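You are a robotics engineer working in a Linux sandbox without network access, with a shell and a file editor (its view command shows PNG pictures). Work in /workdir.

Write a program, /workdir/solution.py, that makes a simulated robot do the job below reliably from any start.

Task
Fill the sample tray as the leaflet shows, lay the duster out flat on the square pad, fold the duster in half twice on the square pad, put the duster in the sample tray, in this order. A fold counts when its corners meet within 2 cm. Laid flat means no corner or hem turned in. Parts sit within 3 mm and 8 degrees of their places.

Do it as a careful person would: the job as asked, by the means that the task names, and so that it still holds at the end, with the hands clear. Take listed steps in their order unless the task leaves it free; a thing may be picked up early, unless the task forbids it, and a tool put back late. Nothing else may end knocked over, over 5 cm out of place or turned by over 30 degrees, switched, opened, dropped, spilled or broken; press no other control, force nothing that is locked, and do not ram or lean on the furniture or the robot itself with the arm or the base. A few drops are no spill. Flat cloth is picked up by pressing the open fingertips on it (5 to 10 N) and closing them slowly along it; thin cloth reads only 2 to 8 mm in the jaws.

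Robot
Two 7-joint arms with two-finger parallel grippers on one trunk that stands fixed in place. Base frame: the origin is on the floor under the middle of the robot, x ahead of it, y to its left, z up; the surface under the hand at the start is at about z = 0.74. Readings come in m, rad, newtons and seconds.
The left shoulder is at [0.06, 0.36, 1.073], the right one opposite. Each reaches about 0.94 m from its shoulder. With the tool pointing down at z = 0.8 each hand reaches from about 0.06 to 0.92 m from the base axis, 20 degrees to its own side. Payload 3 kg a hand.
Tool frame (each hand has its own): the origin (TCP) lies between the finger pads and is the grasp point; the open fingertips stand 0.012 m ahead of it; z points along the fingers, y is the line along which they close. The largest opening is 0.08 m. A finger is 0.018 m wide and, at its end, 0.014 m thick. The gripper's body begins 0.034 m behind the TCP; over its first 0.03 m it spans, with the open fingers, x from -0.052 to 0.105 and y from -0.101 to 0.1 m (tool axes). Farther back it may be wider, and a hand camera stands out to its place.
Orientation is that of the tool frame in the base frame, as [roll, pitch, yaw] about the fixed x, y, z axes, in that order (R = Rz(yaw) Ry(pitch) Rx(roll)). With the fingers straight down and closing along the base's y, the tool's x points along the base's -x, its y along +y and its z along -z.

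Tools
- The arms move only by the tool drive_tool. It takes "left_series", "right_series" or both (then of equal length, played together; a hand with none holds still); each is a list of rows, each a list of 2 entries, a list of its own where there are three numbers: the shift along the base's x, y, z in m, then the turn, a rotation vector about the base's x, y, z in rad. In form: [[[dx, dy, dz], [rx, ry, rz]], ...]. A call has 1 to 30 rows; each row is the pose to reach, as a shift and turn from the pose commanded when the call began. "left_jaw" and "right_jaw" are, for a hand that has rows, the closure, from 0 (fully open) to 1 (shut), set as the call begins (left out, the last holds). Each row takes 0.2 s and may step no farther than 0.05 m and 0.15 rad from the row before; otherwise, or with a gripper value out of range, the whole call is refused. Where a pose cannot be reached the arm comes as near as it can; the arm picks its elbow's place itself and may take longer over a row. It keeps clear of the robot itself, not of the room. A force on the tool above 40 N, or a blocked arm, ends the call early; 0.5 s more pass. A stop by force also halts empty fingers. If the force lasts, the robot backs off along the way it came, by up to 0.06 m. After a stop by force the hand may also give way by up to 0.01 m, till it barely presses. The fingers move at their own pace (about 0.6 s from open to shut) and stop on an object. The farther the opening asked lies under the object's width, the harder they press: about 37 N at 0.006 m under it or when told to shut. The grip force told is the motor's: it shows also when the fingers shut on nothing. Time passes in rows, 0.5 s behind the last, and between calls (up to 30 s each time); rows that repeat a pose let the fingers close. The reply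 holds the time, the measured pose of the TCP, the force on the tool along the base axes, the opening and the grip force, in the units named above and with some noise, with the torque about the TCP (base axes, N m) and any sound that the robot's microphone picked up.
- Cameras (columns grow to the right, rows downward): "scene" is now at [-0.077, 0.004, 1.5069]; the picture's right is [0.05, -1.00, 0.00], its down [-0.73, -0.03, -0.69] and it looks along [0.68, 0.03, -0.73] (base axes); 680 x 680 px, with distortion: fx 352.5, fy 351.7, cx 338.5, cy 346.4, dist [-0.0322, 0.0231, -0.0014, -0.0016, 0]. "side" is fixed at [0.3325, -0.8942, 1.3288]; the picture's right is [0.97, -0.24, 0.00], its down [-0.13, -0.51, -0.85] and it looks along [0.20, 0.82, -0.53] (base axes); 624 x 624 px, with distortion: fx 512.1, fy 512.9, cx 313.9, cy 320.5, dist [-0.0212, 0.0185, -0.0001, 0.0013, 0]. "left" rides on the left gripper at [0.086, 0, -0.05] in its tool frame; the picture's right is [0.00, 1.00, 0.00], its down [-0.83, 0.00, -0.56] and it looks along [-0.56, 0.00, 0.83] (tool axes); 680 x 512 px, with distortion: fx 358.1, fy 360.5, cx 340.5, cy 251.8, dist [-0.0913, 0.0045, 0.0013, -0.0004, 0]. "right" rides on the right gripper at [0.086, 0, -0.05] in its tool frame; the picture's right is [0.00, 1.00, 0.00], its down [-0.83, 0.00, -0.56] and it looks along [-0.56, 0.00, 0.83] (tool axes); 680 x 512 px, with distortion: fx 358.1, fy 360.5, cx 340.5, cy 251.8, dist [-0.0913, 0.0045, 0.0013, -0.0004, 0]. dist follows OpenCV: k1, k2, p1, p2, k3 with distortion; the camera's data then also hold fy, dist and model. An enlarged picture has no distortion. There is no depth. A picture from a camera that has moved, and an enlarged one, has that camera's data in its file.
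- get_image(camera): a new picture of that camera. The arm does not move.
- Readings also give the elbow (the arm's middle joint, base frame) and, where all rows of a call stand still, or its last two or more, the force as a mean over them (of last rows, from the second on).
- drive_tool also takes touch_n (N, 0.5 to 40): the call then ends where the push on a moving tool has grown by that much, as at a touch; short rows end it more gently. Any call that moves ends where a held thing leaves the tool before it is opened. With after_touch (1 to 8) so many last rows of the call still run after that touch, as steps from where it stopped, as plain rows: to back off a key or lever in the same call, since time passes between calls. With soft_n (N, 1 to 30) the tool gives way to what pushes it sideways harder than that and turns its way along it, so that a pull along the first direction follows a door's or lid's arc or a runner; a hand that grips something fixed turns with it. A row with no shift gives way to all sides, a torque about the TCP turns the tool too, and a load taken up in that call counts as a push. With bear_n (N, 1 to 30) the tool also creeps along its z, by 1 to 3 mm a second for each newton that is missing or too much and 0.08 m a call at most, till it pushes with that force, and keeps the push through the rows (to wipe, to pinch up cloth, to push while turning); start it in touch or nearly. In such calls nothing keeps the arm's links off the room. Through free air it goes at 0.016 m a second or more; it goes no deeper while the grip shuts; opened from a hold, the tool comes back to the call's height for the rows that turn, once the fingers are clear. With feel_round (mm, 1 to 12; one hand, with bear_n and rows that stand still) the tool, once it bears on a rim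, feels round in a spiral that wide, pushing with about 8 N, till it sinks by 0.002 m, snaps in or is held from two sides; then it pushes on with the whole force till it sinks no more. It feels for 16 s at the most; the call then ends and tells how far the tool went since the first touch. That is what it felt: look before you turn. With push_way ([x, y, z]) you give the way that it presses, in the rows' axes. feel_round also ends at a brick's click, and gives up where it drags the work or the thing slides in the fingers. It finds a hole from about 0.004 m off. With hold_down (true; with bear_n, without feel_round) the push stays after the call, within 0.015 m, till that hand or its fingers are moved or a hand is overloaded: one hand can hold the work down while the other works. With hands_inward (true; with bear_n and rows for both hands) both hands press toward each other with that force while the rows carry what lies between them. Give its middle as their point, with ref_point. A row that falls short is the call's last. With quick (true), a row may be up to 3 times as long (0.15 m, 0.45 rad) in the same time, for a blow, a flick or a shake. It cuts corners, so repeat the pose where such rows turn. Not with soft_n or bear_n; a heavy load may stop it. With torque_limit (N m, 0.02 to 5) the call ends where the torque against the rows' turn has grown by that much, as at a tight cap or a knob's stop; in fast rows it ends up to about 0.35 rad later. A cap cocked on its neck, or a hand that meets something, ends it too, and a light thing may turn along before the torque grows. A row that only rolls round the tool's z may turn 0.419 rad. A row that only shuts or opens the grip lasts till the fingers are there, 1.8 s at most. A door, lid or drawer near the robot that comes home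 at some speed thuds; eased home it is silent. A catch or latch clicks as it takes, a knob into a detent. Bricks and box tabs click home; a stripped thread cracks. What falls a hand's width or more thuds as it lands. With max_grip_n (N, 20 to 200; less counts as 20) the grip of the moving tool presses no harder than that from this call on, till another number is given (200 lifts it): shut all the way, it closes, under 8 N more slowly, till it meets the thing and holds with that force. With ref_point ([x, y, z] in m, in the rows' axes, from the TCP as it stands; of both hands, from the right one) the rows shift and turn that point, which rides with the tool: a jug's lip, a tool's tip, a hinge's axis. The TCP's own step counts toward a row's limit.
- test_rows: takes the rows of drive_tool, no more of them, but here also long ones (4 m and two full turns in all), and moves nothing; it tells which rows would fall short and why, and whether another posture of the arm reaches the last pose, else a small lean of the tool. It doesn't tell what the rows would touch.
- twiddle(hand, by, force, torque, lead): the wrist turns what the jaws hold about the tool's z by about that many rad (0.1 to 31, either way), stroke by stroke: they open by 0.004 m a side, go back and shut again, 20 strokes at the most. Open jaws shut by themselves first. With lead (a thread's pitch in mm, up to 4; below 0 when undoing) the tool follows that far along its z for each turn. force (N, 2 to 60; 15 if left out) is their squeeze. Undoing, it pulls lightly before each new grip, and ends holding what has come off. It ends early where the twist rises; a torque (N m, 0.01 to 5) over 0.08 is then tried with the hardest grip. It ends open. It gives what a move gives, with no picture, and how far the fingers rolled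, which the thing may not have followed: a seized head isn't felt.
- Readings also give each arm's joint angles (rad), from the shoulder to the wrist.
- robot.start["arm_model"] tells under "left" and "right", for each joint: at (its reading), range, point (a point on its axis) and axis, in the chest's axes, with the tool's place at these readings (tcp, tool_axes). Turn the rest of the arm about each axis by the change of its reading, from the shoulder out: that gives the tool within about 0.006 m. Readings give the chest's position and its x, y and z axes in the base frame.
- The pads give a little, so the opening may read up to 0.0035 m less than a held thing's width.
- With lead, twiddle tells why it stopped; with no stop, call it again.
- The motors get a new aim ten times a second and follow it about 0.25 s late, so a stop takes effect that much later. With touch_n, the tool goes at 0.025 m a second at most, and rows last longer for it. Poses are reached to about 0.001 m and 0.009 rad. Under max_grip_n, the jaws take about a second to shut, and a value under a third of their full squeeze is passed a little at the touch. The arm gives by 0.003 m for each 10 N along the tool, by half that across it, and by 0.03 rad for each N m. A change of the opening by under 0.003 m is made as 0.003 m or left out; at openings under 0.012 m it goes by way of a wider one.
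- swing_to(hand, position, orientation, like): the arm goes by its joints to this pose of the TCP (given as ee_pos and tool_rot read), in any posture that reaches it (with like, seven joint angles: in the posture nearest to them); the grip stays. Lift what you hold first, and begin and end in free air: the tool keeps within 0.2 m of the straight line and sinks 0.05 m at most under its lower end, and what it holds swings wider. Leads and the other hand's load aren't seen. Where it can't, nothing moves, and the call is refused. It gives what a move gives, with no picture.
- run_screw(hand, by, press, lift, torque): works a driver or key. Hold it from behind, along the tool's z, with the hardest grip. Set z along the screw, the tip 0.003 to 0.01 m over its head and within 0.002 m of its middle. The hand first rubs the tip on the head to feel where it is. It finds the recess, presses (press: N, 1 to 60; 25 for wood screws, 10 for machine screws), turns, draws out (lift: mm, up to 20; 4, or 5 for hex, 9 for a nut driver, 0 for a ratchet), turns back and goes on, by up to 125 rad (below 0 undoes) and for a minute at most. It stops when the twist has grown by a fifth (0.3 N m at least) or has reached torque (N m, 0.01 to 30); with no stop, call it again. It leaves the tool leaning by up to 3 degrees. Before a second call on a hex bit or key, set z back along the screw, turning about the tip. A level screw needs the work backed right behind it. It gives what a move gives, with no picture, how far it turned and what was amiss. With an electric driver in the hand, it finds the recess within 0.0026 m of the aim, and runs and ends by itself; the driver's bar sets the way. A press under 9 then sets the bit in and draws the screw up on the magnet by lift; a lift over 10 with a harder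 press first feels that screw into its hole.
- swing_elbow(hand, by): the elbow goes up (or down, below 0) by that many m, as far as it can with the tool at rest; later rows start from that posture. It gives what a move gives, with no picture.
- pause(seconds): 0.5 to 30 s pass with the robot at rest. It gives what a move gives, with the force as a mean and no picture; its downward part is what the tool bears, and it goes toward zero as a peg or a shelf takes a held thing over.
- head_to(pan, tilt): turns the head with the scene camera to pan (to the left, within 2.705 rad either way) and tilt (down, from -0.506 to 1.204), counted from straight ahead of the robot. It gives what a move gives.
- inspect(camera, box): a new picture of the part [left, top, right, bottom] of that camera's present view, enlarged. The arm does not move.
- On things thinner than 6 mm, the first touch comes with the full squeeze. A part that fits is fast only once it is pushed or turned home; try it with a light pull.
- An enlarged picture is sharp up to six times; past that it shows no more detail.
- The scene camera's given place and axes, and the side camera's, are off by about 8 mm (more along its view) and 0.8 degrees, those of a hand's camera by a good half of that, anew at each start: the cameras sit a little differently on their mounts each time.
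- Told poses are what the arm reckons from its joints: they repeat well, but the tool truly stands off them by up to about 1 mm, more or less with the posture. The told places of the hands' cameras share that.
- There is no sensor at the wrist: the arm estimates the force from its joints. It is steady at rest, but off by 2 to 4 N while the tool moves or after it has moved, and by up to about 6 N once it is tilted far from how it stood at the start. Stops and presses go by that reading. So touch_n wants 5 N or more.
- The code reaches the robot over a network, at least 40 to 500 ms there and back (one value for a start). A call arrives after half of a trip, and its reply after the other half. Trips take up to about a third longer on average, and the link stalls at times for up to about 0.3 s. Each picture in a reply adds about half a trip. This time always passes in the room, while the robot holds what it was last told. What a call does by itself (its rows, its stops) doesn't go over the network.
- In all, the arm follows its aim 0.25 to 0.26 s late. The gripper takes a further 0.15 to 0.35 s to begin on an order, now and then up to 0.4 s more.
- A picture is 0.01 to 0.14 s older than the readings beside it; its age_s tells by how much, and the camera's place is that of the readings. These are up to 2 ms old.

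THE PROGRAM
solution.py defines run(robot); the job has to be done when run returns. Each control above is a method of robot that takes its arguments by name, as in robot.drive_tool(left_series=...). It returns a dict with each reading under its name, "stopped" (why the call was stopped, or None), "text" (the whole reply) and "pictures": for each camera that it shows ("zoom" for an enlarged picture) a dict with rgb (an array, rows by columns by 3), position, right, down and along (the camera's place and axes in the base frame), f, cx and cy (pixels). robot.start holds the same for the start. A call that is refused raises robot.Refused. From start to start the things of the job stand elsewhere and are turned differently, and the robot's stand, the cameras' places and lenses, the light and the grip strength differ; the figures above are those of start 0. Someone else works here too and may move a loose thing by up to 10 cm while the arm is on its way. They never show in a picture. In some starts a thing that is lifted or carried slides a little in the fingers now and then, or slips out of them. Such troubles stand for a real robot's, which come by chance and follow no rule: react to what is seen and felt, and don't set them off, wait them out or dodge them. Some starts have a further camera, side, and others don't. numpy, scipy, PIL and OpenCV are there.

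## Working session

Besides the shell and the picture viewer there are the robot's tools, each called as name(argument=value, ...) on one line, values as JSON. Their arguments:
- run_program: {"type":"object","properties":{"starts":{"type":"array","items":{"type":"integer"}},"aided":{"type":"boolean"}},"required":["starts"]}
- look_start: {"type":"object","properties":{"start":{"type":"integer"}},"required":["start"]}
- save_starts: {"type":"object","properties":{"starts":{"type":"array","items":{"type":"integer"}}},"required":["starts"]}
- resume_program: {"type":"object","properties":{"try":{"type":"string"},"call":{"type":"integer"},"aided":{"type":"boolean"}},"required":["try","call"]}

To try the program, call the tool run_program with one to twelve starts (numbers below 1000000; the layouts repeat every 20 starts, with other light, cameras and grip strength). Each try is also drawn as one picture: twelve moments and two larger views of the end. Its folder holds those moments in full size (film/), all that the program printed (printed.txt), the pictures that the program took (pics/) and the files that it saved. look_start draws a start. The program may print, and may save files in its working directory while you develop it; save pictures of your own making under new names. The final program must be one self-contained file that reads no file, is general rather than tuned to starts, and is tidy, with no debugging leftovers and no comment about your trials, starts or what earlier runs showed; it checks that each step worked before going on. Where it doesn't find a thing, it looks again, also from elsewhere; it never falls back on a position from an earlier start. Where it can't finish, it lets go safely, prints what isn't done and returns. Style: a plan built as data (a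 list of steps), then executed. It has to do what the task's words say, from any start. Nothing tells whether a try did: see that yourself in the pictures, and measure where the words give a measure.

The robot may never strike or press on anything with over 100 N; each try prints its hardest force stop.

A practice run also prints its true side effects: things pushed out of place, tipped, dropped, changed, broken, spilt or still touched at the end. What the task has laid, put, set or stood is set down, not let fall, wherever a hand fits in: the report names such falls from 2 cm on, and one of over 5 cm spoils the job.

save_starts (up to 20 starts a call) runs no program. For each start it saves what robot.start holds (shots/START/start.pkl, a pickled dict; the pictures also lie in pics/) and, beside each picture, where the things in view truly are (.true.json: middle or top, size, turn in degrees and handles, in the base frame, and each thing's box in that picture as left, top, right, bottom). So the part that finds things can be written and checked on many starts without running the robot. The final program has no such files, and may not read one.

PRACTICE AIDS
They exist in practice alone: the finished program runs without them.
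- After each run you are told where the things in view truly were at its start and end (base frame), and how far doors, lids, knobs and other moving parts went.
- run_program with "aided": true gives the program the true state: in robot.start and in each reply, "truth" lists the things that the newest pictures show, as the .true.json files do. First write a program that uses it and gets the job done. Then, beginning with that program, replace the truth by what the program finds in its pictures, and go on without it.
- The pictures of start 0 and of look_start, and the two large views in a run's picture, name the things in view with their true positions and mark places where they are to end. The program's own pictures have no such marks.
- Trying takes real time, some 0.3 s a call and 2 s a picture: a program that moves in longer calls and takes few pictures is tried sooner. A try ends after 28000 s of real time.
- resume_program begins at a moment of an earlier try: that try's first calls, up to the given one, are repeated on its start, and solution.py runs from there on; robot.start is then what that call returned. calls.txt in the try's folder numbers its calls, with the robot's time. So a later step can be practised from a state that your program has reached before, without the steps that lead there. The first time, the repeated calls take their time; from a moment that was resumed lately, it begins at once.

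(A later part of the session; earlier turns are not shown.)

```bash
cd /workdir; wc -l src/*.py; cat src/h_fold.py
```

```text
  292 src/a_base.py
   95 src/b_see.py
  183 src/c_things.py
  123 src/d_survey.py
  432 src/e_parts.py
  222 src/f_shape.py
  414 src/g_cloth.py
  246 src/h_fold.py
   56 src/i_plan.py
 2063 total
# ---------------------------------------------------------------- folding the duster

FOLD_TOLERANCE = 0.02

# margin: from a corner to the pinch, along the edge; dip: of the outer finger; high, lean: how the hand lets go;
# rake: its lean as it sweeps the edge out; pause: how far short of the resting edge it stops for a look; sag: how far
# the fold then lies back; aims: where each hand lets go as a rule, back from the resting edge and in from its corner;
# top, size: the height and the outline of the folded cloth.
Fold = namedtuple("Fold", "pinch margin dip high lean rake pause sag aims top size")
FIRST_FOLD = Fold(Pinch(0.036, 0.011, 7, 0.0008), margin=0.045, dip=0.0, high=0.004, lean=0.2, rake=-0.15,
                  pause=0.034, sag=0.0, aims={"right": (0.021, 0.045), "left": (0.018, 0.038)},
                  top=PAD_Z + 0.005, size=np.array([0.5, 1.0]) * DUSTER_SIDE)
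SECOND_FOLD = Fold(Pinch(0.046, 0.016, 11, 0.0025), margin=0.06, dip=0.05, high=0.015, lean=0.6, rake=0.0,
                   pause=0.049, sag=0.004, aims={"left": (0.034, 0.057)},
                   top=PAD_Z + 0.010, size=np.array([0.5, 0.5]) * DUSTER_SIDE)


def measures(shape, size):
    """Whether the outline is that of stacked layers of about this length and width."""
    over = 2 * shape.half - size
    return over.max() < 0.03 and over.min() > -0.015 and shape.spread * DUSTER_SIDE ** 2 > 0.85 * size.prod()


def head_outline(job):
    """The outline as the head's camera sees it, which works while the hands hold the duster."""
    frame = job.duster.frame
    return duster_shape(job.body.close_up("scene", at_height(frame, CLOTH_Z), 0.17), frame, 0.22)


def extra_flap(unfolded, folded, place, ahead, fold):
    """How much more cloth than usual a hand holds beyond its pinch, judged by where the fold lies abreast of a place."""
    if unfolded is None or folded is None:
        return 0.0
    first, last = (unfolded.edge_at(place, way) @ ahead for way in (ahead, -ahead))
    extra = 2 * folded.edge_at(place, ahead) @ ahead - first - last + fold.sag
    print('  NOTE extra', round(extra * 1000), round((last - first) * 1000))
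    return 1.25 * extra if abs(last - first - DUSTER_SIDE) < 0.02 and 0 < extra < 0.06 else 0.0


def skimming(hand, pose, opening, z):
    """The pose, leaned into reach, with its lowest fingertip at height z."""
    pose = eased(hand, pose.level(z + FINGERTIP)) or pose
    return pose.shifted(UP * (z - (pose.position + pose.rotation.apply(hand_points(opening)))[:, 2].min()))


def arc(start, end, height, parts):
    """Stations along an arch between two poses of each hand."""
    return [{hand: start[hand].toward(end[hand], (part + (1 - np.cos(np.pi * part)) / 2) / 2)
             .shifted(UP * height * np.sin(np.pi * part)) for hand in start} for part in parts]


def fold_over(job, routes, fold):
    """Carry an edge over onto the opposite one; routes gives each hand its corner and the one it is to meet."""
    body, shape = job.body, job.duster
    moving, resting = ({hand: route[end] for hand, route in routes.items()} for end in (0, 1))
    ahead = unit(sum(resting[hand] - moving[hand] for hand in routes))
    sides = {hand: normal(ahead) * np.sign(normal(ahead) @ (shape.middle - moving[hand])) for hand in routes}

    def beside(hand, corner, back, inward, lean=0.0):
        yaw = nearest_angle(bearing(sides[hand]), easy_yaw(hand, shape.middle))
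        return Pose(at_height(corner - ahead * back + sides[hand] * inward, PRESS_Z + 0.002), yaw, ahead * lean)

    def over(backs, high, lean=0.0):
        return {hand: skimming(hand, beside(hand, resting[hand], back, fold.aims[hand][1], lean), 0.03, fold.top + high)
                for hand, back in zip(routes, np.broadcast_to(backs, len(routes)))}

    park(job, *HANDS)
    body.call("head_to", pan=0.0, tilt=0.87)
    body.view("scene")
    unfolded = head_outline(job)
    grips = {hand: beside(hand, moving[hand], 0.0, fold.margin, -fold.dip) for hand in routes}
    edges = {hand: shape.edge_at(pose.position[:2], ahead) for hand, pose in grips.items()}
    body.robot.cloth('before')
    pinch(job, {hand: pose.at(at_height(edges[hand] + ahead * fold.pinch.inset, pose.position[2]))
                for hand, pose in grips.items()}, fold.pinch, ahead)
    start = {hand: body.pose(hand) for hand in routes}
    for lean, parts in ((0.0, np.arange(1, 7) / 10), (fold.lean, np.arange(7, 11) / 10)):
        carry(job, arc(start, over(fold.pause, fold.high, lean), 0.075 - fold.high / 2, parts), settle=1)
    folded = head_outline(job)
    flaps = np.minimum([fold.aims[hand][0] + extra_flap(unfolded, folded, edge, ahead, fold)
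                        for hand, edge in edges.items()], fold.pause)
    print('  NOTE past', (flaps * 1000).round())
    carry(job, [over(flaps, fold.high, fold.lean)], step=0.006, settle=1)
    body.robot.cloth('held')
    body.stay(routes, 2, opening=0.03)
    body.robot.cloth('opened')
    body.drive(by_hand([over(flaps - 0.012, 0.002, fold.rake), over(-0.02, 0.002, fold.rake)]), step=0.008)
    body.robot.cloth('swept')
    press(job, {hand: skimming(hand, beside(hand, corner, 0.022, 0.028), 0.0, fold.top + 0.002)
                for hand, corner in resting.items()}, 0.0, 8, dict.fromkeys(routes, ahead * 0.03))
    rise(job, routes, HOVER_Z + 0.02)


def check_outline(job, fold):
    job.stacks = []
    shape = look_at_duster(job, job.pad[:2])
    if not (measures(shape, fold.size) and on_pad(job, shape)):
        raise Trouble("it does not lie folded on the pad")


def check_gap(job, stacks, margin):
    """The corners of each stack have to meet, with a margin that is given up as the duster is folded anew."""
    gap = max(distance(a, b) for corners in stacks for a in corners for b in corners)
    print('  NOTE gap', [round(1000 * max(distance(a, b) for a in corners for b in corners)) for corners in stacks], job.refolds)
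    job.body.robot.cloth()
    if gap > FOLD_TOLERANCE - max(0.0, margin - 0.001 * job.refolds):
        job.refolds += 1
        raise Trouble(f"the corners are {1000 * gap:.0f} mm apart")


def fold_once(job):
    """Fold the near half onto the far one, with both hands."""
    tips = [tip.place for tip in job.duster.tips]
    job.covered = tips[1:3]
    fold_over(job, {"right": (tips[0], tips[1]), "left": (tips[3], tips[2])}, FIRST_FOLD)


def check_first_fold(job):
    """Where the upper half juts out, it may hide the lower corner, which then counts as it lay before."""
    check_outline(job, FIRST_FOLD)
    seen = [look_at_corners(job, index, FIRST_FOLD.top) for index in (1, 2)]
    job.stacks = [np.vstack([corners, below]) if corners[:, 0].max() < corners[0, 0] + 0.003 else corners
                  for corners, below in zip(seen, job.covered)]
    check_gap(job, job.stacks, 0.004)


def pinch_top_layer(job, poses):
    """Pinch with the fingertips too high to catch the lower layer; the opening tells how many layers they took."""
    body, opening, heights = job.body, 0.036, dict.fromkeys(poses, 0.006)
    for _ in range(4):
        stations = [{hand: skimming(hand, eased(hand, pose, heading(pose.yaw), 0.4) or pose, opening,
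                                    TABLE_Z + heights[hand] + above) for hand, pose in poses.items()}
                    for above in (0.04, 0.012, 0.0)]
        body.drive(by_hand(stations[:1]), opening=opening)
        body.drive(by_hand(stations[1:]), step=0.012, settle=1)
        body.stay(poses, 3, opening=0.0)
        body.drive({hand: [body.pose(hand).shifted([-0.008, 0.0, 0.016])] for hand in poses}, step=0.008)
        print('  NOTE skim', {hand: (heights[hand], body.opening(hand)) for hand in poses}); body.robot.cloth('skim')
        poses = {hand: pose.shifted(at_height(heading(pose.yaw) * 0.008, 0.0)) for hand, pose in poses.items()
                 if not holds(job, hand) or body.opening(hand) > 0.0028}
        if not poses:
            return
        for hand in poses:
            heights[hand] += 0.001 if holds(job, hand) else -0.001
        body.stay(poses, 2, opening=opening)
    raise Trouble("the upper half cannot be pinched alone")


def unfold(job):
    """Take the upper half back by its edge, if its corners have been seen."""
    if not job.stacks:
        return
    right, left = (corners[0] for corners in job.stacks)
    middle, span, ahead = (left + right) / 2, distance(left, right) - 0.076, heading(job.duster.frame[2])
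    mirrored = 2 * job.duster.edge_at(middle, ahead) - middle

    def over(short, high, lean):
        poses = in_line(mirrored + ahead * short, normal(ahead), span)
        return {hand: skimming(hand, Pose(pose.position, pose.yaw, -ahead * lean), 0.03, PAD_Z + high)
                for hand, pose in poses.items()}

    park(job, *HANDS)
    try:
        pinch_top_layer(job, in_line(middle - ahead * 0.008, unit(left - right), span))
        start = {hand: job.body.pose(hand) for hand in HANDS}
        carry(job, arc(start, over(0.025, 0.012, 0.2), 0.075, np.arange(1, 11) / 10))
        carry(job, [over(0.006, 0.007, 0.2)], step=0.008, settle=1)
        job.body.robot.cloth('back')
        job.body.stay(HANDS, 2, opening=0.03)
        job.body.drive(by_hand([over(short, 0.003, -0.15) for short in (-0.006, -0.035)]), step=0.008)
    finally:
        lay_aside(job)


def fold_twice(job):
    """Fold the right half of the strip onto the left one, so that the second fold faces the tray."""
    fold_over(job, {"left": [(corners.min(0) + corners.max(0)) / 2 for corners in job.stacks]}, SECOND_FOLD)


def check_second_fold(job):
    """The lower two corners count as they lay before, since the upper ones may hide them."""
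    below = job.stacks[1:]
    check_outline(job, SECOND_FOLD)
    check_gap(job, [np.vstack([look_at_corners(job, 2, SECOND_FOLD.top), *below])], 0.001)


# ---------------------------------------------------------------- putting the duster away

PACKET_PINCH = Pinch(opening=0.046, inset=0.016, force=9, least=0.0025)
PACKET_ASKEW = 0.4

# Stations in the bay's frame, each with the hand's height, its turn (which keeps the folded edge taut) and its lean.
WAY_TO_BAY = (((-0.05, 0.30), 0.045, 0.09, 0.3), ((-0.025, 0.19), 0.055, 0.3, 0.3), ((-0.02, 0.05), 0.055, 0.3, 0.3),
              ((-0.025, -0.015), 0.045, 0.12, 0.2), ((-0.035, -0.065), 0.024, -0.1, 0.0))


def look_in_bay(job):
    """The duster's outline in the tray's bay, seen from above by the right camera."""
    clear_hands(job)
    park(job, "left")
    bay = bay_frame(job)
    view = look_from(job, "right", looking_pose(at_height(bay, TABLE_Z), 0.3, 0.0, 0.15))
    shape = duster_shape(view, bay, 0.25, TRAY_FLOOR_Z + 0.012)
    job.body.robot.seen(shape)
    if shape is None or box_gap(bay, BAY_HALF, shape.middle) > -0.03:
        raise Trouble("it is not in the bay")
    job.duster = shape
    return shape


def stow(job):
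    """Take the packet where its two folds meet, so that no layer can slide, and draw it over the wall into the bay."""
    body, shape, bay = job.body, job.duster, bay_frame(job)
    inward = heading(shape.frame[2] + np.pi / 2 - PACKET_ASKEW)
    place = shape.edge_at(placed(0.012 - shape.half, shape.frame), inward) + inward * PACKET_PINCH.inset
    start = Pose(at_height(place, PRESS_Z + 0.003), shape.frame[2] - PACKET_ASKEW, -inward * 0.05)
    hand, other = ("right", "left") if arm_span("right", start) < 0.71 else ("left", "right")
    park(job, other)
    pinch(job, {hand: start}, PACKET_PINCH, inward)
    body.robot.cloth('pinched')
    carry(job, [{hand: Pose(at_height(placed(spot, bay), TABLE_Z + high), bay[2] - PACKET_ASKEW + turn, -Y * lean)}
                for spot, high, turn, lean in WAY_TO_BAY], step=0.02)
    body.robot.cloth('carried')
    body.stay([hand], 3, opening=0.04)


def in_bay(job, shape):
    return box_gap(bay_frame(job), BAY_HALF, shape.points).max() < -0.002


def settle(job):
    """Draw the packet clear of the bay's walls and press its loose corners down."""
    shape = look_in_bay(job)
    for _ in range(3):
        if not in_bay(job, shape):
            press(job, {"right": Pose(at_height(shape.frame, PRESS_Z + 0.012), shape.frame[2])}, 0.07, 5)
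            drag(job, {"right": Pose(at_height(bay_frame(job), PRESS_Z), job.tray[2])}, 5)
            shape = look_in_bay(job)
    out = heading(shape.frame[2] + np.pi / 2)
    pose = Pose(at_height(placed(shape.half - [0.04, 0.025], shape.frame), PRESS_Z + 0.012), bearing(out))
    if box_gap(bay_frame(job), BAY_HALF, pose.position) < -0.04:
        press(job, {"right": pose}, 0.04, 9, {"right": out * 0.03})
        shape = look_in_bay(job)
    if not (in_bay(job, shape) and measures(shape, SECOND_FOLD.size)):
        raise Trouble("it does not lie folded in the bay")
    check_gap(job, [look_at_corners(job, 2, TRAY_FLOOR_Z + 0.012)], 0.003)
```

```bash
cd /workdir; cat src/g_cloth.py
```

```text
# ---------------------------------------------------------------- handling the duster

PRESS_Z = TABLE_Z + 0.020
HOVER_Z = TABLE_Z + 0.060
X, Y = np.eye(2)

# inset: from the cloth's edge to the middle between the fingers; least: the opening that shows a good hold.
Pinch = namedtuple("Pinch", "opening inset force least")
HEAP_PINCH = Pinch(opening=0.035, inset=0.014, force=8, least=0.0008)
EDGE_PINCH = Pinch(opening=0.032, inset=0.009, force=7, least=0.0008)

# length: of the cloth under the hands; travel: of the hands as they come down; low, lean: how they end.
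Landing = namedtuple("Landing", "length travel low lean")
SHEET_LANDING = Landing(length=0.256, travel=0.31, low=0.033, lean=0.38)
SPREAD_LANDING = Landing(length=0.23, travel=0.27, low=0.033, lean=0.3)


def home(job):
    """The frame in which the duster is to lie: on the pad, a little toward where both hands work best."""
    return np.array([*placed((np.clip(0.55 - job.pad[0], -0.018, 0.018), 0.0), job.pad), job.pad[2]])


def workable(job, hand, pose, opening):
    """The pose, tilted into reach with the fingertips level; None if it is out of reach or close to other things."""
    pose = eased(hand, pose, heading(pose.yaw), most=0.4)
    if pose is None or clearance(job, pose, opening, None) <= 0:
        return None
    off_walls = max(box_gap(job.tray, TRAY_HALF, pose.position), -box_gap(bay_frame(job), BAY_HALF, pose.position))
    return pose if off_walls > 0.025 + opening / 2 else None


def one_hand(hand, place, closing, like=None):
    """A pose at place whose fingers close along a direction."""
    like = easy_yaw(hand, place) if like is None else like
    return Pose(at_height(place, PRESS_Z), nearest_angle(bearing(closing) + np.pi / 2, like, np.pi))


def in_line(middle, along, span, z=PRESS_Z):
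    """Poses for both hands, back to back and span apart along a direction that runs from the right to the left one."""
    yaw = nearest_angle(bearing(along), np.pi / 2)
    return {hand: Pose(at_height(middle + along * OUTWARD[hand] * span / 2, z), yaw - np.pi * (hand == "left"))
            for hand in HANDS}


def by_hand(stations):
    return {hand: [station[hand] for station in stations] for hand in stations[0]}


def hand_span(job):
    return distance(*(job.body.pose(hand).position for hand in HANDS))


def holds(job, hand, least=0.0008):
    return least < job.body.opening(hand) < 0.02


def press(job, poses, opening, force, slant=None):
    """Bring the fingertips down on the cloth; with slant, they stroke onto it along that shift (one for each hand)."""
    slant = slant or dict.fromkeys(poses, np.zeros(2))
    stations = [{hand: pose.shifted(at_height(-slant[hand] * back, high)) for hand, pose in poses.items()}
                for back, high in ((1.0, 0.045), (1.0, 0.012), (0.3, 0.004), (0.0, 0.0))]
    rise(job, poses, HOVER_Z)
    if not (job.body.drive(by_hand(stations[:1]), opening=opening) and job.body.drive(by_hand(stations[1:]), step=0.017)):
        raise Trouble("the hands cannot get down to the duster")
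    job.body.stay(poses, 7, bear_n=force)


def pinch(job, poses, how, inward=None):
    """Press the open fingertips on the cloth and close them slowly along it.

    With inward, the finger on that side stays where it is and the other one comes to it, so that no layer is dragged.
    """
    body, poses = job.body, {hand: workable(job, hand, pose, how.opening) for hand, pose in poses.items()}
    if not all(poses.values()):
        raise Trouble("the duster cannot be pinched where it lies")
    press(job, poses, how.opening, how.force)
    if inward is None:
        body.stay(poses, 3, opening=0.0, bear_n=how.force)
    else:
        widths = np.linspace(how.opening, 0.012, 6)
        for width, narrower in zip(widths, [*widths[1:], 0.0]):
            body.stay(poses, 2, narrower, at_height(inward * min(width - narrower, 0.008) / 2, 0.0), bear_n=how.force)
    body.drive({hand: [body.pose(hand).shifted(UP * 0.012)] for hand in poses}, step=0.006, opening=0.0)
    if not all(holds(job, hand, how.least) for hand in poses):
        raise Trouble("the pinch did not take the cloth")


def carry(job, stations, step=0.03, settle=0):
    """Move the hands that hold the cloth."""
    if not job.body.drive(by_hand(stations), step=step, settle=settle):
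        raise Trouble("the duster slipped or the hands were stopped")
    if not all(holds(job, hand) for hand in stations[0]):
        raise Trouble("the duster slipped")


def land(job, lifted, ends, way, how):
    """Lift the cloth till it hangs, then draw it out along a direction, shallow at first so that no hem turns under."""
    def station(part, high):
        return {hand: Pose(at_height(pose.position[:2] + way * how.travel * (part - 1), TABLE_Z + high),
                           pose.yaw, way * how.lean * max(part, 0)) for hand, pose in ends.items()}

    carry(job, [lifted, station(-0.05, how.length + 0.025)], settle=3)
    carry(job, [station(part, how.length - (how.length - how.low) * part ** 2) for part in np.linspace(0, 1, 9)], 0.025)


def drag(job, ends, force=4):
    """Move the hands that press on the cloth."""
    job.body.drive({hand: [pose.level(job.body.pose(hand).position[2])] for hand, pose in ends.items()},
                   step=0.015, bear_n=force)
    rise(job, ends, HOVER_Z)


def let_go(job, hands, opening=0.035):
    job.body.stay(hands, 2, opening=opening)
    rise(job, hands, HOVER_Z + 0.01)


def lay_aside(job):
    """After a mishap: lower what is still held onto the pad and let go."""
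    holding = [hand for hand in HANDS if holds(job, hand)]
    routes = {hand: [job.body.pose(hand)] for hand in holding}
    if len(holding) == 1 and routes[holding[0]][0].position[2] > HOVER_Z:
        pose = routes[holding[0]][0]
        park(job, *set(HANDS) - set(holding))
        routes[holding[0]] = [pose.at(at_height(job.pad + [0, 0.03, 0], pose.position[2]))]
    if holding:
        job.body.drive({hand: poses + [poses[-1].level(min(poses[-1].position[2], TABLE_Z + 0.04))]
                        for hand, poses in routes.items()}, step=0.03)
        let_go(job, holding)
    rise(job, HANDS, HOVER_Z)


# ---------------------------------------------------------------- opening the duster out

HEM_SPOT, TRAIL_HEM_SPOT = 0.08, 0.055
SHORT_TRAIL, LONG_TRAIL = 0.245, 0.305


def hem_spots(shape):
    """Indices into the outline that are likely to lie on a hem, a little way from a corner; the likeliest first."""
    options = []
    for corner, way in product(shape.corners, (1, -1)):
        straight = distance(shape.straight_from(corner, way, 0.006), corner.place)
        along = np.clip(straight - 0.015, 0.045, HEM_SPOT)
        worth = corner.clean + 4 * min(straight, 0.09) - (straight > DUSTER_SIDE)
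        options.append((-worth, int(corner.index + way * along / shape.STEP) % len(shape.points)))
    return [index for _, index in sorted(options)] + list(range(0, len(shape.points), 20))


def fetch(job, shape):
    """Bring the duster back to the pad from on the tray or beyond it."""
    spots = sorted(Grid(shape.middle, 0.15, 0.02).points(0.0).reshape(-1, 3)[:, :2], key=shape.depth, reverse=True)
    poses = (one_hand("right", spot, X).shifted(UP * 0.01) for spot in spots if shape.depth(spot) > 0.01)
    pose = next((pose for pose in poses if workable(job, "right", pose, HEAP_PINCH.opening)), None)
    if pose is None:
        raise Trouble("the duster is out of reach")
    park(job, "left")
    pinch(job, {"right": pose}, HEAP_PINCH)
    carry(job, [{"right": pose.level(TABLE_Z + 0.32)}])
    lay_aside(job)


def lift_and_trail(job, shape, spots):
    """Hang the duster from the left hand, by the first of these spots that it can pinch, and lay it down in a trail."""
    poses = (one_hand("left", shape.points[i] + shape.inward(i) * HEAP_PINCH.inset, shape.inward(i)) for i in spots)
    pose = next((pose for pose in poses if workable(job, "left", pose, HEAP_PINCH.opening)), None)
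    if pose is None:
        raise Trouble("the duster is out of reach")
    pinch(job, {"left": pose}, HEAP_PINCH)
    far_left = max(job.pad[1] - 0.1, 0.0)
    x, y = np.clip(job.pad[0] - 0.05, 0.43, 0.52 - 0.3 * far_left), job.pad[1] - 0.25 * far_left
    yaw = nearest_angle(-np.pi / 2, pose.yaw)
    carry(job, [{"left": station} for station in (
        Pose(at_height((pose.position[:2] + shape.middle) / 2, TABLE_Z + 0.21), pose.yaw),
        Pose(at_height(shape.middle, TABLE_Z + 0.41), pose.yaw), Pose([x, y - 0.09, TABLE_Z + 0.41], yaw))],
        step=0.04, settle=3)
    carry(job, [{"left": Pose([x, y + aside, TABLE_Z + high], yaw)}
                for aside, high in ((-0.08, 0.35), (0.03, 0.29), (0.26, 0.07), (0.32, 0.045))])


def see_trail(job):
    """The outline of the trail, and its tip, which is a corner of the duster."""
    held = job.body.pose("left").position[:2]
    view = look_from(job, "right", looking_pose(at_height(held - [0, 0.27], TABLE_Z), 0.30, np.pi / 2, 0.35))
    shape = duster_shape(view, held - [0, 0.2], 0.25)
    if shape is None:
        raise Trouble("the duster's trail is not in sight")
    index = int(np.argmax(np.linalg.norm(shape.points - held, axis=1)))
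    tip = shape.points[index]
    near_tip = shape.points[np.linalg.norm(shape.points - tip, axis=1) < 0.04]
    print('  NOTE trail', round(distance(tip, held), 3))
    return shape, Corner(tip, unit(near_tip.mean(0) - tip), 0.0, index)


def tip_grips(tip):
    """Poses for the right hand that take the very tip of a trail."""
    return [one_hand("right", tip.place + tip.inward * 0.018, closing, np.pi / 2) for closing in (normal(tip.inward), X)]


def hem_grips(shape, tip):
    """Poses for the right hand that take a hem beside the tip of a trail, the one that runs out wider first."""
    held = unit(shape.middle - tip.place)
    spots = [int(tip.index + way * TRAIL_HEM_SPOT / shape.STEP) % len(shape.points) for way in (1, -1)]
    spots.sort(key=lambda i: unit(shape.points[i] - tip.place) @ held)
    print('  NOTE hem')
    return [one_hand("right", shape.points[i] + shape.inward(i) * EDGE_PINCH.inset, shape.inward(i), np.pi / 2) for i in spots]


def spread_across(job, grips):
    """Take the trail's far end too, stretch the duster between the hands and lay it down so that a hem faces the robot."""
    pose = next((pose for pose in grips if workable(job, "right", pose, HEAP_PINCH.opening)), grips[0])
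    pinch(job, {"right": pose}, HEAP_PINCH)
    way, end = heading(-0.4), np.array([max(job.pad[0] + 0.04, 0.62), job.pad[1] + 0.05])
    start = end - way * SPREAD_LANDING.travel
    carry(job, [{hand: job.body.pose(hand).level(TABLE_Z + 0.13) for hand in HANDS},
                in_line(start, normal(way), hand_span(job) - 0.017, TABLE_Z + 0.26)])
    job.body.drive(by_hand([in_line(start, normal(way), 0.40, TABLE_Z + 0.26)]), step=0.005, touch_n=5)
    span = hand_span(job) - 0.008
    print('  NOTE span', round(span, 3))
    land(job, in_line(start, normal(way), span, TABLE_Z + 0.26), in_line(end, normal(way), span), way, SPREAD_LANDING)
    let_go(job, HANDS)
    return end - way * 0.09


def open_out(job, shape, attempt):
    """Spread the duster between a corner and a spot on a hem across from it; gives the place where it lies.

    A short trail is a bundle, which falls open when hung by its tip; a long one hangs by a corner, else by a hem.
    """
    spots = hem_spots(shape)[attempt // 2 % 3:]
    for _ in range(3):
        lift_and_trail(job, shape, spots)
        trail, tip = see_trail(job)
        length = distance(tip.place, job.body.pose("left").position[:2])
        if length > SHORT_TRAIL:
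            return spread_across(job, hem_grips(trail, tip) if length > LONG_TRAIL else tip_grips(tip))
        let_go(job, ["left"])
        shape = look_at_duster(job, tip.place + Y * length / 2)
        spots = np.argsort(np.linalg.norm(shape.points - tip.place, axis=1))
    return shape.middle


def best_edge(job, shape):
    """Poses for pinching the straight edge that is most likely a whole hem, and its inward way; or None."""
    options = []
    for corner, way, turn in product(shape.corners, (1, -1), (1, -1)):
        end = shape.straight_from(corner, way)
        length, along = distance(end, corner.place), unit(end - corner.place)
        partners = [other.clean for other in shape.corners if distance(other.place, end) < 0.02]
        is_hem = corner.clean > 0.25 and length > 0.17 or partners and 0.23 < length < DUSTER_SIDE + 0.005
        inward = normal(along) * way
        poses = in_line((corner.place + end) / 2 + inward * EDGE_PINCH.inset, along * turn, length - 0.028)
        if is_hem and along[1] * turn > (0.5 if length < 0.24 else 0.25) and \
                all(workable(job, hand, pose, EDGE_PINCH.opening) for hand, pose in poses.items()):
            worth = length + 0.1 * (corner.clean + max(partners, default=0)) + 0.03 * along[1] * turn
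            options.append((worth, poses, inward))
    return max(options, key=lambda option: option[0])[1:] if options else None


def lay_out(job, poses, inward):
    """Lift the duster by an edge and draw it down onto the pad, the other side up, which undoes the pinch's crease."""
    pinch(job, poses, EDGE_PINCH)
    right, left = (poses[hand].position[:2] for hand in ("right", "left"))
    along, span, travel = unit(left - right), distance(left, right), SHEET_LANDING.travel
    way = X * np.sign(inward @ -normal(along))
    start = np.clip(home(job)[:2] + way * (0.125 - travel), [0.31, -np.inf], [0.82, np.inf])
    land(job, in_line((left + right) / 2 + inward * 0.05, along, span, TABLE_Z + 0.2),
         in_line(start + way * travel, Y, span), way, SHEET_LANDING)
    let_go(job, HANDS)


# ---------------------------------------------------------------- smoothing the duster

def inside(shape, spot, depth=0.016):
    """A spot of the shape's frame, drawn toward the middle till it lies on the cloth."""
    return next((spot * part for part in np.arange(1, 0.3, -0.03)
                 if shape.depth(placed(spot * part, shape.frame)) > depth), spot * 0.3)


def comb(job, shape, goal):
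    """Draw the duster forward or back by its two leading corners, which unrolls what is turned under behind."""
    way = np.sign(goal[0] - shape.frame[0]) or 1.0
    short = DUSTER_SIDE / 2 - shape.half
    spots = {hand: inside(shape, (shape.half - 0.024) * [way, OUTWARD[hand]]) for hand in HANDS}
    starts = {hand: Pose(at_height(placed(spot, shape.frame), PRESS_Z), -OUTWARD[hand] * np.pi / 2 + shape.frame[2])
              for hand, spot in spots.items()}
    wider = np.clip(short[1], 0.0, 0.010) + 0.001
    ends = {hand: Pose(at_height(placed(spot + [way * short[0], OUTWARD[hand] * wider], goal), PRESS_Z),
                       -OUTWARD[hand] * np.pi / 2 + goal[2]) for hand, spot in spots.items()}
    if min(box_gap(job.tray, TRAY_HALF, pose.position) for pose in starts.values()) < 0.03:
        raise Trouble("the duster lies too close to the tray")
    press(job, starts, 0.0, 4, {hand: np.array([way * 0.035, OUTWARD[hand] * 0.02]) for hand in HANDS})
    drag(job, ends)


def draw_sideways(job, shape, goal):
    """Draw the duster left or right by its leading edge."""
    way = np.sign(goal[1] - shape.frame[1]) or 1.0
    spot = Y * way * (shape.half[1] - 0.03)
    start = Pose(at_height(placed(spot, shape.frame), PRESS_Z), shape.frame[2] - np.pi / 2)
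    end = Pose(at_height(placed(Y * way * (DUSTER_SIDE / 2 - 0.03), goal), PRESS_Z), goal[2] - np.pi / 2)
    if box_gap(job.tray, TRAY_HALF, start.position) < 0.03:
        raise Trouble("the duster lies too close to the tray")
    press(job, {"left": start}, MAX_OPENING, 5)
    drag(job, {"left": end}, 5)


def brush(job, shape, axis):
    """Sweep the fingertips outward over two opposite edges, just above the cloth, which turns hems out."""
    for way, share in product((1, -1), (1, -1)):
        out = placed(axis * way, (0, 0, shape.frame[2]))
        edge = placed(axis * way * shape.half + normal(axis) * share * (shape.half @ np.abs(normal(axis)) - 0.062), shape.frame)
        start, end = (one_hand("left", edge + out * ahead, normal(out), -0.8) for ahead in (-0.06, 0.03))
        end = eased("left", end, heading(end.yaw), 0.4)
        if end and clearance(job, end, MAX_OPENING, None) > 0.002:
            start = end.at(start.position)
            job.body.move("left", start.level(HOVER_Z), opening=MAX_OPENING)
            job.body.move("left", start, end, end.level(HOVER_Z), step=0.02)


def iron_corners(job, shape):
    """Stroke each blunt corner outward, just above the cloth, and press its crease flat."""
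    for way, tip in zip(SQUARE, shape.tips):
        corner, out = placed(way * shape.half, shape.frame), unit(placed(way, (0, 0, shape.frame[2])))
        end = eased("left", one_hand("left", corner - out * 0.012, out))
        if tip.clean < 0.55 and end and workable(job, "left", end, 0.0):
            start = end.at(at_height(corner - out * (0.045 + 2 * max(0.0, -shape.depth(corner))), PRESS_Z + 0.003))
            press(job, {"left": start}, 0.0, 4)
            z = job.body.pose("left").position[2] + 0.003
            job.body.move("left", start.level(z), end.level(z), step=0.01)
            job.body.stay(["left"], 7, bear_n=10)
            job.body.move("left", end.shifted(at_height(out * 0.004, 0.045)))


def comb_lengthwise(job, shape):
    comb(job, shape, home(job) + [0.07 if job.pad[0] < 0.57 else -0.065, 0, 0])


def comb_sideways(job, shape):
    draw_sideways(job, shape, home(job) + [0, 0.07, 0])


def brush_lengthwise(job, shape):
    brush(job, shape, X)


def brush_sideways(job, shape):
    brush(job, shape, Y)


def is_flat(shape):
    """Whether the outline is the whole square, with sharp corners and straight hems."""
    return (shape.spread > 0.94 and shape.sides.min() > DUSTER_SIDE - 0.0115 and shape.notch < 0.011
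            and min(tip.clean for tip in shape.tips) > 0.35)


def is_squarish(shape):
    return shape.spread > 0.8 and shape.spread * DUSTER_SIDE ** 2 > 0.88 * 4 * shape.half.prod()


def on_pad(job, shape):
    return box_gap(job.pad, PAD_HALF, shape.points).max() < -0.003


def next_smoothing(shape, done):
    """The smoothing move that this shape calls for, the least tried one first."""
    short = shape.sides < DUSTER_SIDE - 0.009
    lengthwise, sideways = short[[0, 2]].any() or not short.any(), short[[1, 3]].any() or not short.any()
    blunt = min(tip.clean for tip in shape.tips) < 0.45 and shape.spread > 0.92
    moves = [move for move, wanted in ((iron_corners, blunt), (comb_lengthwise, lengthwise), (comb_sideways, sideways),
                                       (brush_lengthwise, lengthwise), (brush_sideways, sideways)) if wanted]
    return min(moves, key=done.count)


def worth_laying(shape, laid):
    """Whether laying the duster out once more may help, given how far it was spread before each earlier laying."""
    if shape.spread < 0.62:
        return not laid
    return len(laid) < 2 or len(laid) < 5 and (shape.spread > 0.85 or shape.spread > laid[-1] + 0.04)


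def lay_flat(job):
    """Open the duster out and smooth it till it lies flat on the pad."""
    near, smoothed, laid, trails = spot_duster(job), [], [], 0
    for _ in range(60):
        shape = look_at_duster(job, near)
        near, off = job.pad[:2], shape.frame - home(job)
        if is_flat(shape) and on_pad(job, shape):
            return
        try:
            if within(job.tray, shape.middle)[1] < TRAY_HALF[1] + 0.02:
                fetch(job, shape)
            elif is_squarish(shape) and abs(off[1]) > max(abs(off[0]), 0.03):
                draw_sideways(job, shape, home(job))
            elif is_squarish(shape) and (is_flat(shape) or abs(off[0]) > 0.04):
                comb(job, shape, home(job))
            elif is_squarish(shape) and len(smoothed) < 5:
                smoothed.append(next_smoothing(shape, smoothed))
                print('  DO', smoothed[-1].__name__)
                smoothed[-1](job, shape)
            elif worth_laying(shape, laid) and (edge := best_edge(job, shape)):
                smoothed, laid = [], laid + [shape.spread]
                print('  DO lay')
                lay_out(job, *edge)
            else:
                smoothed, laid, trails = [], [], trails + 1
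                print('  DO trail')
                near = open_out(job, shape, trails - 1)
        except Trouble as trouble:
            print("Laying the duster out:", trouble)
            lay_aside(job)
    raise Trouble("it will not lie flat")
```

```bash
cd /workdir; cat src/i_plan.py src/d_survey.py dev/ed.py dev/mk.sh dev/e12.py dev/e21.py
```

```text
# ---------------------------------------------------------------- the plan

# recover: what frees the hands after a mishap; back_to: the action to take up again then, if not the step's own.
Step = namedtuple("Step", "name action recover back_to tries", defaults=(None, None, 3))

PLAN = [
    Step("find the tray, the pad and the leaflet", find_furniture),
    Step("measure the tray", measure_tray, back_to=find_furniture),
    Step("measure the leaflet", measure_leaflet, back_to=find_furniture),
    Step("find the parts", find_parts),
    *[Step(f"seat the {part.name}", partial(seat_part, part=part), free_hand, find_parts, 4) for part in PARTS],
    Step("check the filled tray", check_parts, back_to=find_parts),
    Step("measure the pad", measure_pad, find_furniture),
    Step("lay the duster flat on the pad", lay_flat, lay_aside),
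    Step("fold the duster in half", fold_once, lay_aside, lay_flat, 5),
    Step("check the first fold", check_first_fold, unfold, lay_flat, 8),
    Step("fold the duster in half again", fold_twice, lay_aside, check_first_fold, 5),
    Step("check the second fold", check_second_fold, None, lay_flat, 5),
    Step("put the duster in the tray", stow, lay_aside, check_second_fold, 5),
    Step("settle the duster in the tray", settle, lay_aside, lay_flat, 4),
]


def worked(name, action, job):
    """Carry out an action; tells whether it worked."""
    try:
        action(job)
    except Trouble as trouble:
        print(f"Could not {name}: {trouble}.")
        return False
    return True


def execute(plan, job):
    """Work through a plan, going back after a mishap; gives the steps that remain undone."""
    failures, index = Counter(), 0
    while index < len(plan):
        step = plan[index]
        print('STEP', step.name, job.body.robot.n)
        if worked(step.name, step.action, job):
            index += 1
            continue
        failures[step.name] += 1
        if step.recover:
            worked("recover from that", step.recover, job)
        if failures[step.name] == step.tries:
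            break
        index = [other.action for other in plan].index(step.back_to or step.action)
    return plan[index:]


def run(robot):
    job = Job(robot)
    undone = execute(PLAN, job)
    worked("clear the hands", lambda job: park(job, *HANDS), job)
    print("Not done: " + "; ".join(step.name for step in undone) + "." if undone else "The job is done.")
# ---------------------------------------------------------------- getting one's bearings

class Job:
    """The robot and what it has found out so far."""

    def __init__(self, robot):
        self.body = Body(robot)
        self.tray = self.pad = self.leaflet = self.duster = self.held = None
        self.loose, self.rest_joints = {}, {}
        self.handled, self.seated = set(), set()
        self.stacks, self.covered, self.refolds = [], [], 0


def rise(job, hands, z):
    """Lift those of the hands that are under z straight up."""
    low = {hand: [job.body.pose(hand).level(z)] for hand in hands if job.body.pose(hand).position[2] < z - 0.005}
    if low:
        job.body.drive(low)


def resting_pose(hand):
    position = [0.38, OUTWARD[hand] * 0.60, 1.03]
    return Pose(position, -OUTWARD[hand] * 0.7)


def park(job, *hands):
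    """Take hands to their resting poses, each arm in the posture it first had there."""
    body = job.body
    away = [hand for hand in hands if distance(body.pose(hand).position, resting_pose(hand).position) > 0.02]
    if away:
        rise(job, away, 0.87)
        body.drive({hand: [resting_pose(hand)] for hand in away}, opening=MAX_OPENING)
    for hand in hands:
        pose, joints = resting_pose(hand), job.rest_joints.setdefault(hand, body.joints(hand))
        if distance(body.joints(hand), joints) > 0.2:
            body.call("swing_to", hand=hand, position=pose.position.tolist(),
                      orientation=pose.rotation.as_euler("xyz").tolist(), like=joints)


def unwind(job, slack):
    """Park the arms whose joints have crept round, as they do when a hand goes in circles."""
    park(job, *(hand for hand in HANDS if abs(job.body.joints(hand)[2]) > slack))


def look_from(job, hand, pose):
    if not job.body.move(hand, pose, opening=MAX_OPENING):
        raise Trouble(f"the {hand} camera cannot get to its viewpoint")
    return job.body.view(hand)


def find_furniture(job):
    """Find the tray, the pad and the leaflet roughly, with the head's camera."""
    park(job, *HANDS)
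    for pan, tilt in ((0.0, 0.87), (-0.3, 0.8), (0.3, 0.8), (0.0, 1.0)):
        job.body.call("head_to", pan=pan, tilt=tilt)
        view = job.body.view("scene")
        found = spot_tray(view), spot_pad(view), spot_leaflet(view)
        if all(frame is not None for frame in found):
            job.tray, job.pad, job.leaflet = found
            return
    raise Trouble("the tray, the pad and the leaflet are not all in sight")


def sight_marks(job, hand, see, frame, z, viewpoints):
    """Look at a thing from several sides, which tells both its frame and how the hand's camera sits."""
    sightings = []
    for target, height, yaw, slant in viewpoints:
        view = look_from(job, hand, looking_pose(at_height(placed(target, frame), z), height, yaw, slant))
        marks = see(view, frame)
        if len(marks) >= 4:
            sightings.append((view.picture, marks))
    fit = calibrate(sightings, frame, z) if len(sightings) >= 3 else None
    if fit is None:
        raise Trouble(f"the views of the {hand} camera do not agree")
    job.body.camera_error[hand] = fit[0]
    return fit[1]


def measure_pad(job):
    park(job, "right")
    job.pad = sight_marks(job, "left", see_pad_edges, job.pad, PAD_Z, (
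        ((0.0, 0.12), 0.38, 0.9, 0.15), ((0.05, 0.0), 0.38, 0.0, 0.15),
        ((-0.08, -0.03), 0.36, -1.5, 0.15), ((0.10, -0.03), 0.36, -1.5, 0.15)))


def measure_tray(job):
    park(job, "left")
    job.tray = sight_marks(job, "right", see_rings, job.tray, RING_Z, (
        ((-0.105, 0.0), 0.25, -1.1, 0.2), ((-0.09, 0.06), 0.22, 0.0, 0.25), ((-0.09, -0.07), 0.22, 0.0, 0.25),
        ((-0.09, 0.0), 0.22, 1.5, 0.25)))


def follow_tray(job):
    """Measure the tray again by its rings, in case it has moved; gives the view."""
    for yaw in (0.0, 0.8, -0.8):
        rise(job, ["right"], TABLE_Z + 0.12)
        view = look_from(job, "right", looking_pose(at_height(placed((-0.1, 0.0), job.tray), RING_Z), 0.26, yaw, 0.3))
        frame = match_holes(view, job.tray, NEAR_HALF)
        found = {part: find_circle(view, placed(part.hole, frame), RING_Z, part.kind.ring, 0.005, NEAR_HALF)
                 for part in (PARTS if frame is not None else ())}
        rings = {part: place for part, (place, votes) in found.items() if votes > 0.75}
        if len(rings) >= 7:
            def misfit(tray):
                return np.concatenate([placed(part.hole, tray) - place for part, place in rings.items()])

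            job.tray = optimize.least_squares(misfit, frame, loss="cauchy", f_scale=0.0005, x_scale=0.001).x
            print('  NOTE tray', job.tray, [(round(1000 * distance(p, placed(k.hole, job.tray)), 1), round(v, 2)) for k, (p, v) in found.items()])
            return view
    find_furniture(job)
    raise Trouble("the tray was not where it had been")


def measure_leaflet(job):
    """Look at the leaflet's lower edge, which the hand has to keep clear of."""
    for half, height in ((0.05, 0.34), (0.14, 0.38)):
        view = look_from(job, "right", looking_pose(at_height(job.leaflet, TABLE_Z), height, 0.0, 0.5))
        frame = spot_leaflet(view, job.leaflet, half, high=0.4)
        if frame is not None:
            job.leaflet = frame
            return
    raise Trouble("the leaflet is not where it was")


import re
def sub(f,a,b,n=1):
    f='/workdir/src/'+f.replace('.py','')+'.py'; s=open(f).read(); assert a in s,(f,a); open(f,'w').write(s.replace(a,b,n))
def fn(f,name,new):
    f='/workdir/src/'+f.replace('.py','')+'.py'; s=open(f).read(); m=re.search(r'^def '+name+r'\(.*?(?=^\n\n|\Z)',s,re.S|re.M); assert m,name
    open(f,'w').write(s[:m.start()]+new.strip('\n')+'\n'+s[m.end():] if new else s[:m.start()]+s[m.end()+2:])
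#!/bin/bash
cat "$@" > /workdir/solution.py
def corners(job,cam,idx):
    for i in idx:
        job.body.close_up(cam,at_height(job.duster.tips[i].place,0.75),0.045); print('  ZOOM',job.body.robot.n,i)
def hooked(step):
    def act(job):
        try: step.action(job)
        finally:
            if step.action is measure_pad: print('frames',job.tray,job.pad,job.leaflet,job.body.camera_error)
        if step.action is fold_once: corners(job,'left',(1,2))
        if step.action is fold_twice: corners(job,'left',(2,))
        if step.action is settle: corners(job,'right',(2,))
    return act
@dev
def run(robot):
    job=Job(robot); acts={s.action:hooked(s) for s in PLAN}
    plan=[s._replace(action=acts[s.action],back_to=acts.get(s.back_to)) for s in PLAN]
    if SKIP: plan=[s for s in plan if 'seat' not in s.name and 'parts' not in s.name]
    undone=execute(plan,job); print('NOTE undone',[s.name for s in undone]); park(job,*HANDS)
strict_gap=check_gap
def check_gap(job,stacks,margin):
    if len(stacks)==2 and not hasattr(job,'once'):
        job.once=1
        try: strict_gap(job,stacks,margin)
        finally: job.refolds=0
        raise Trouble('forced')
    try: strict_gap(job,stacks,margin)
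    except Trouble:
        if len(stacks)==2: raise
        print('  NOTE strict says no')
old_pad=measure_pad
def pad2(job): old_pad(job); print('frames',job.tray,job.pad,job.leaflet,job.body.camera_error)
@dev
def run(robot):
    global CAP; CAP=2300
    job=Job(robot)
    plan=[s._replace(action=pad2) if s.action is old_pad else s for s in PLAN if 'seat' not in s.name and 'parts' not in s.name and 'filled' not in s.name]
    undone=execute(plan,job); print('NOTE undone',[s.name for s in undone]); park(job,*HANDS)
```

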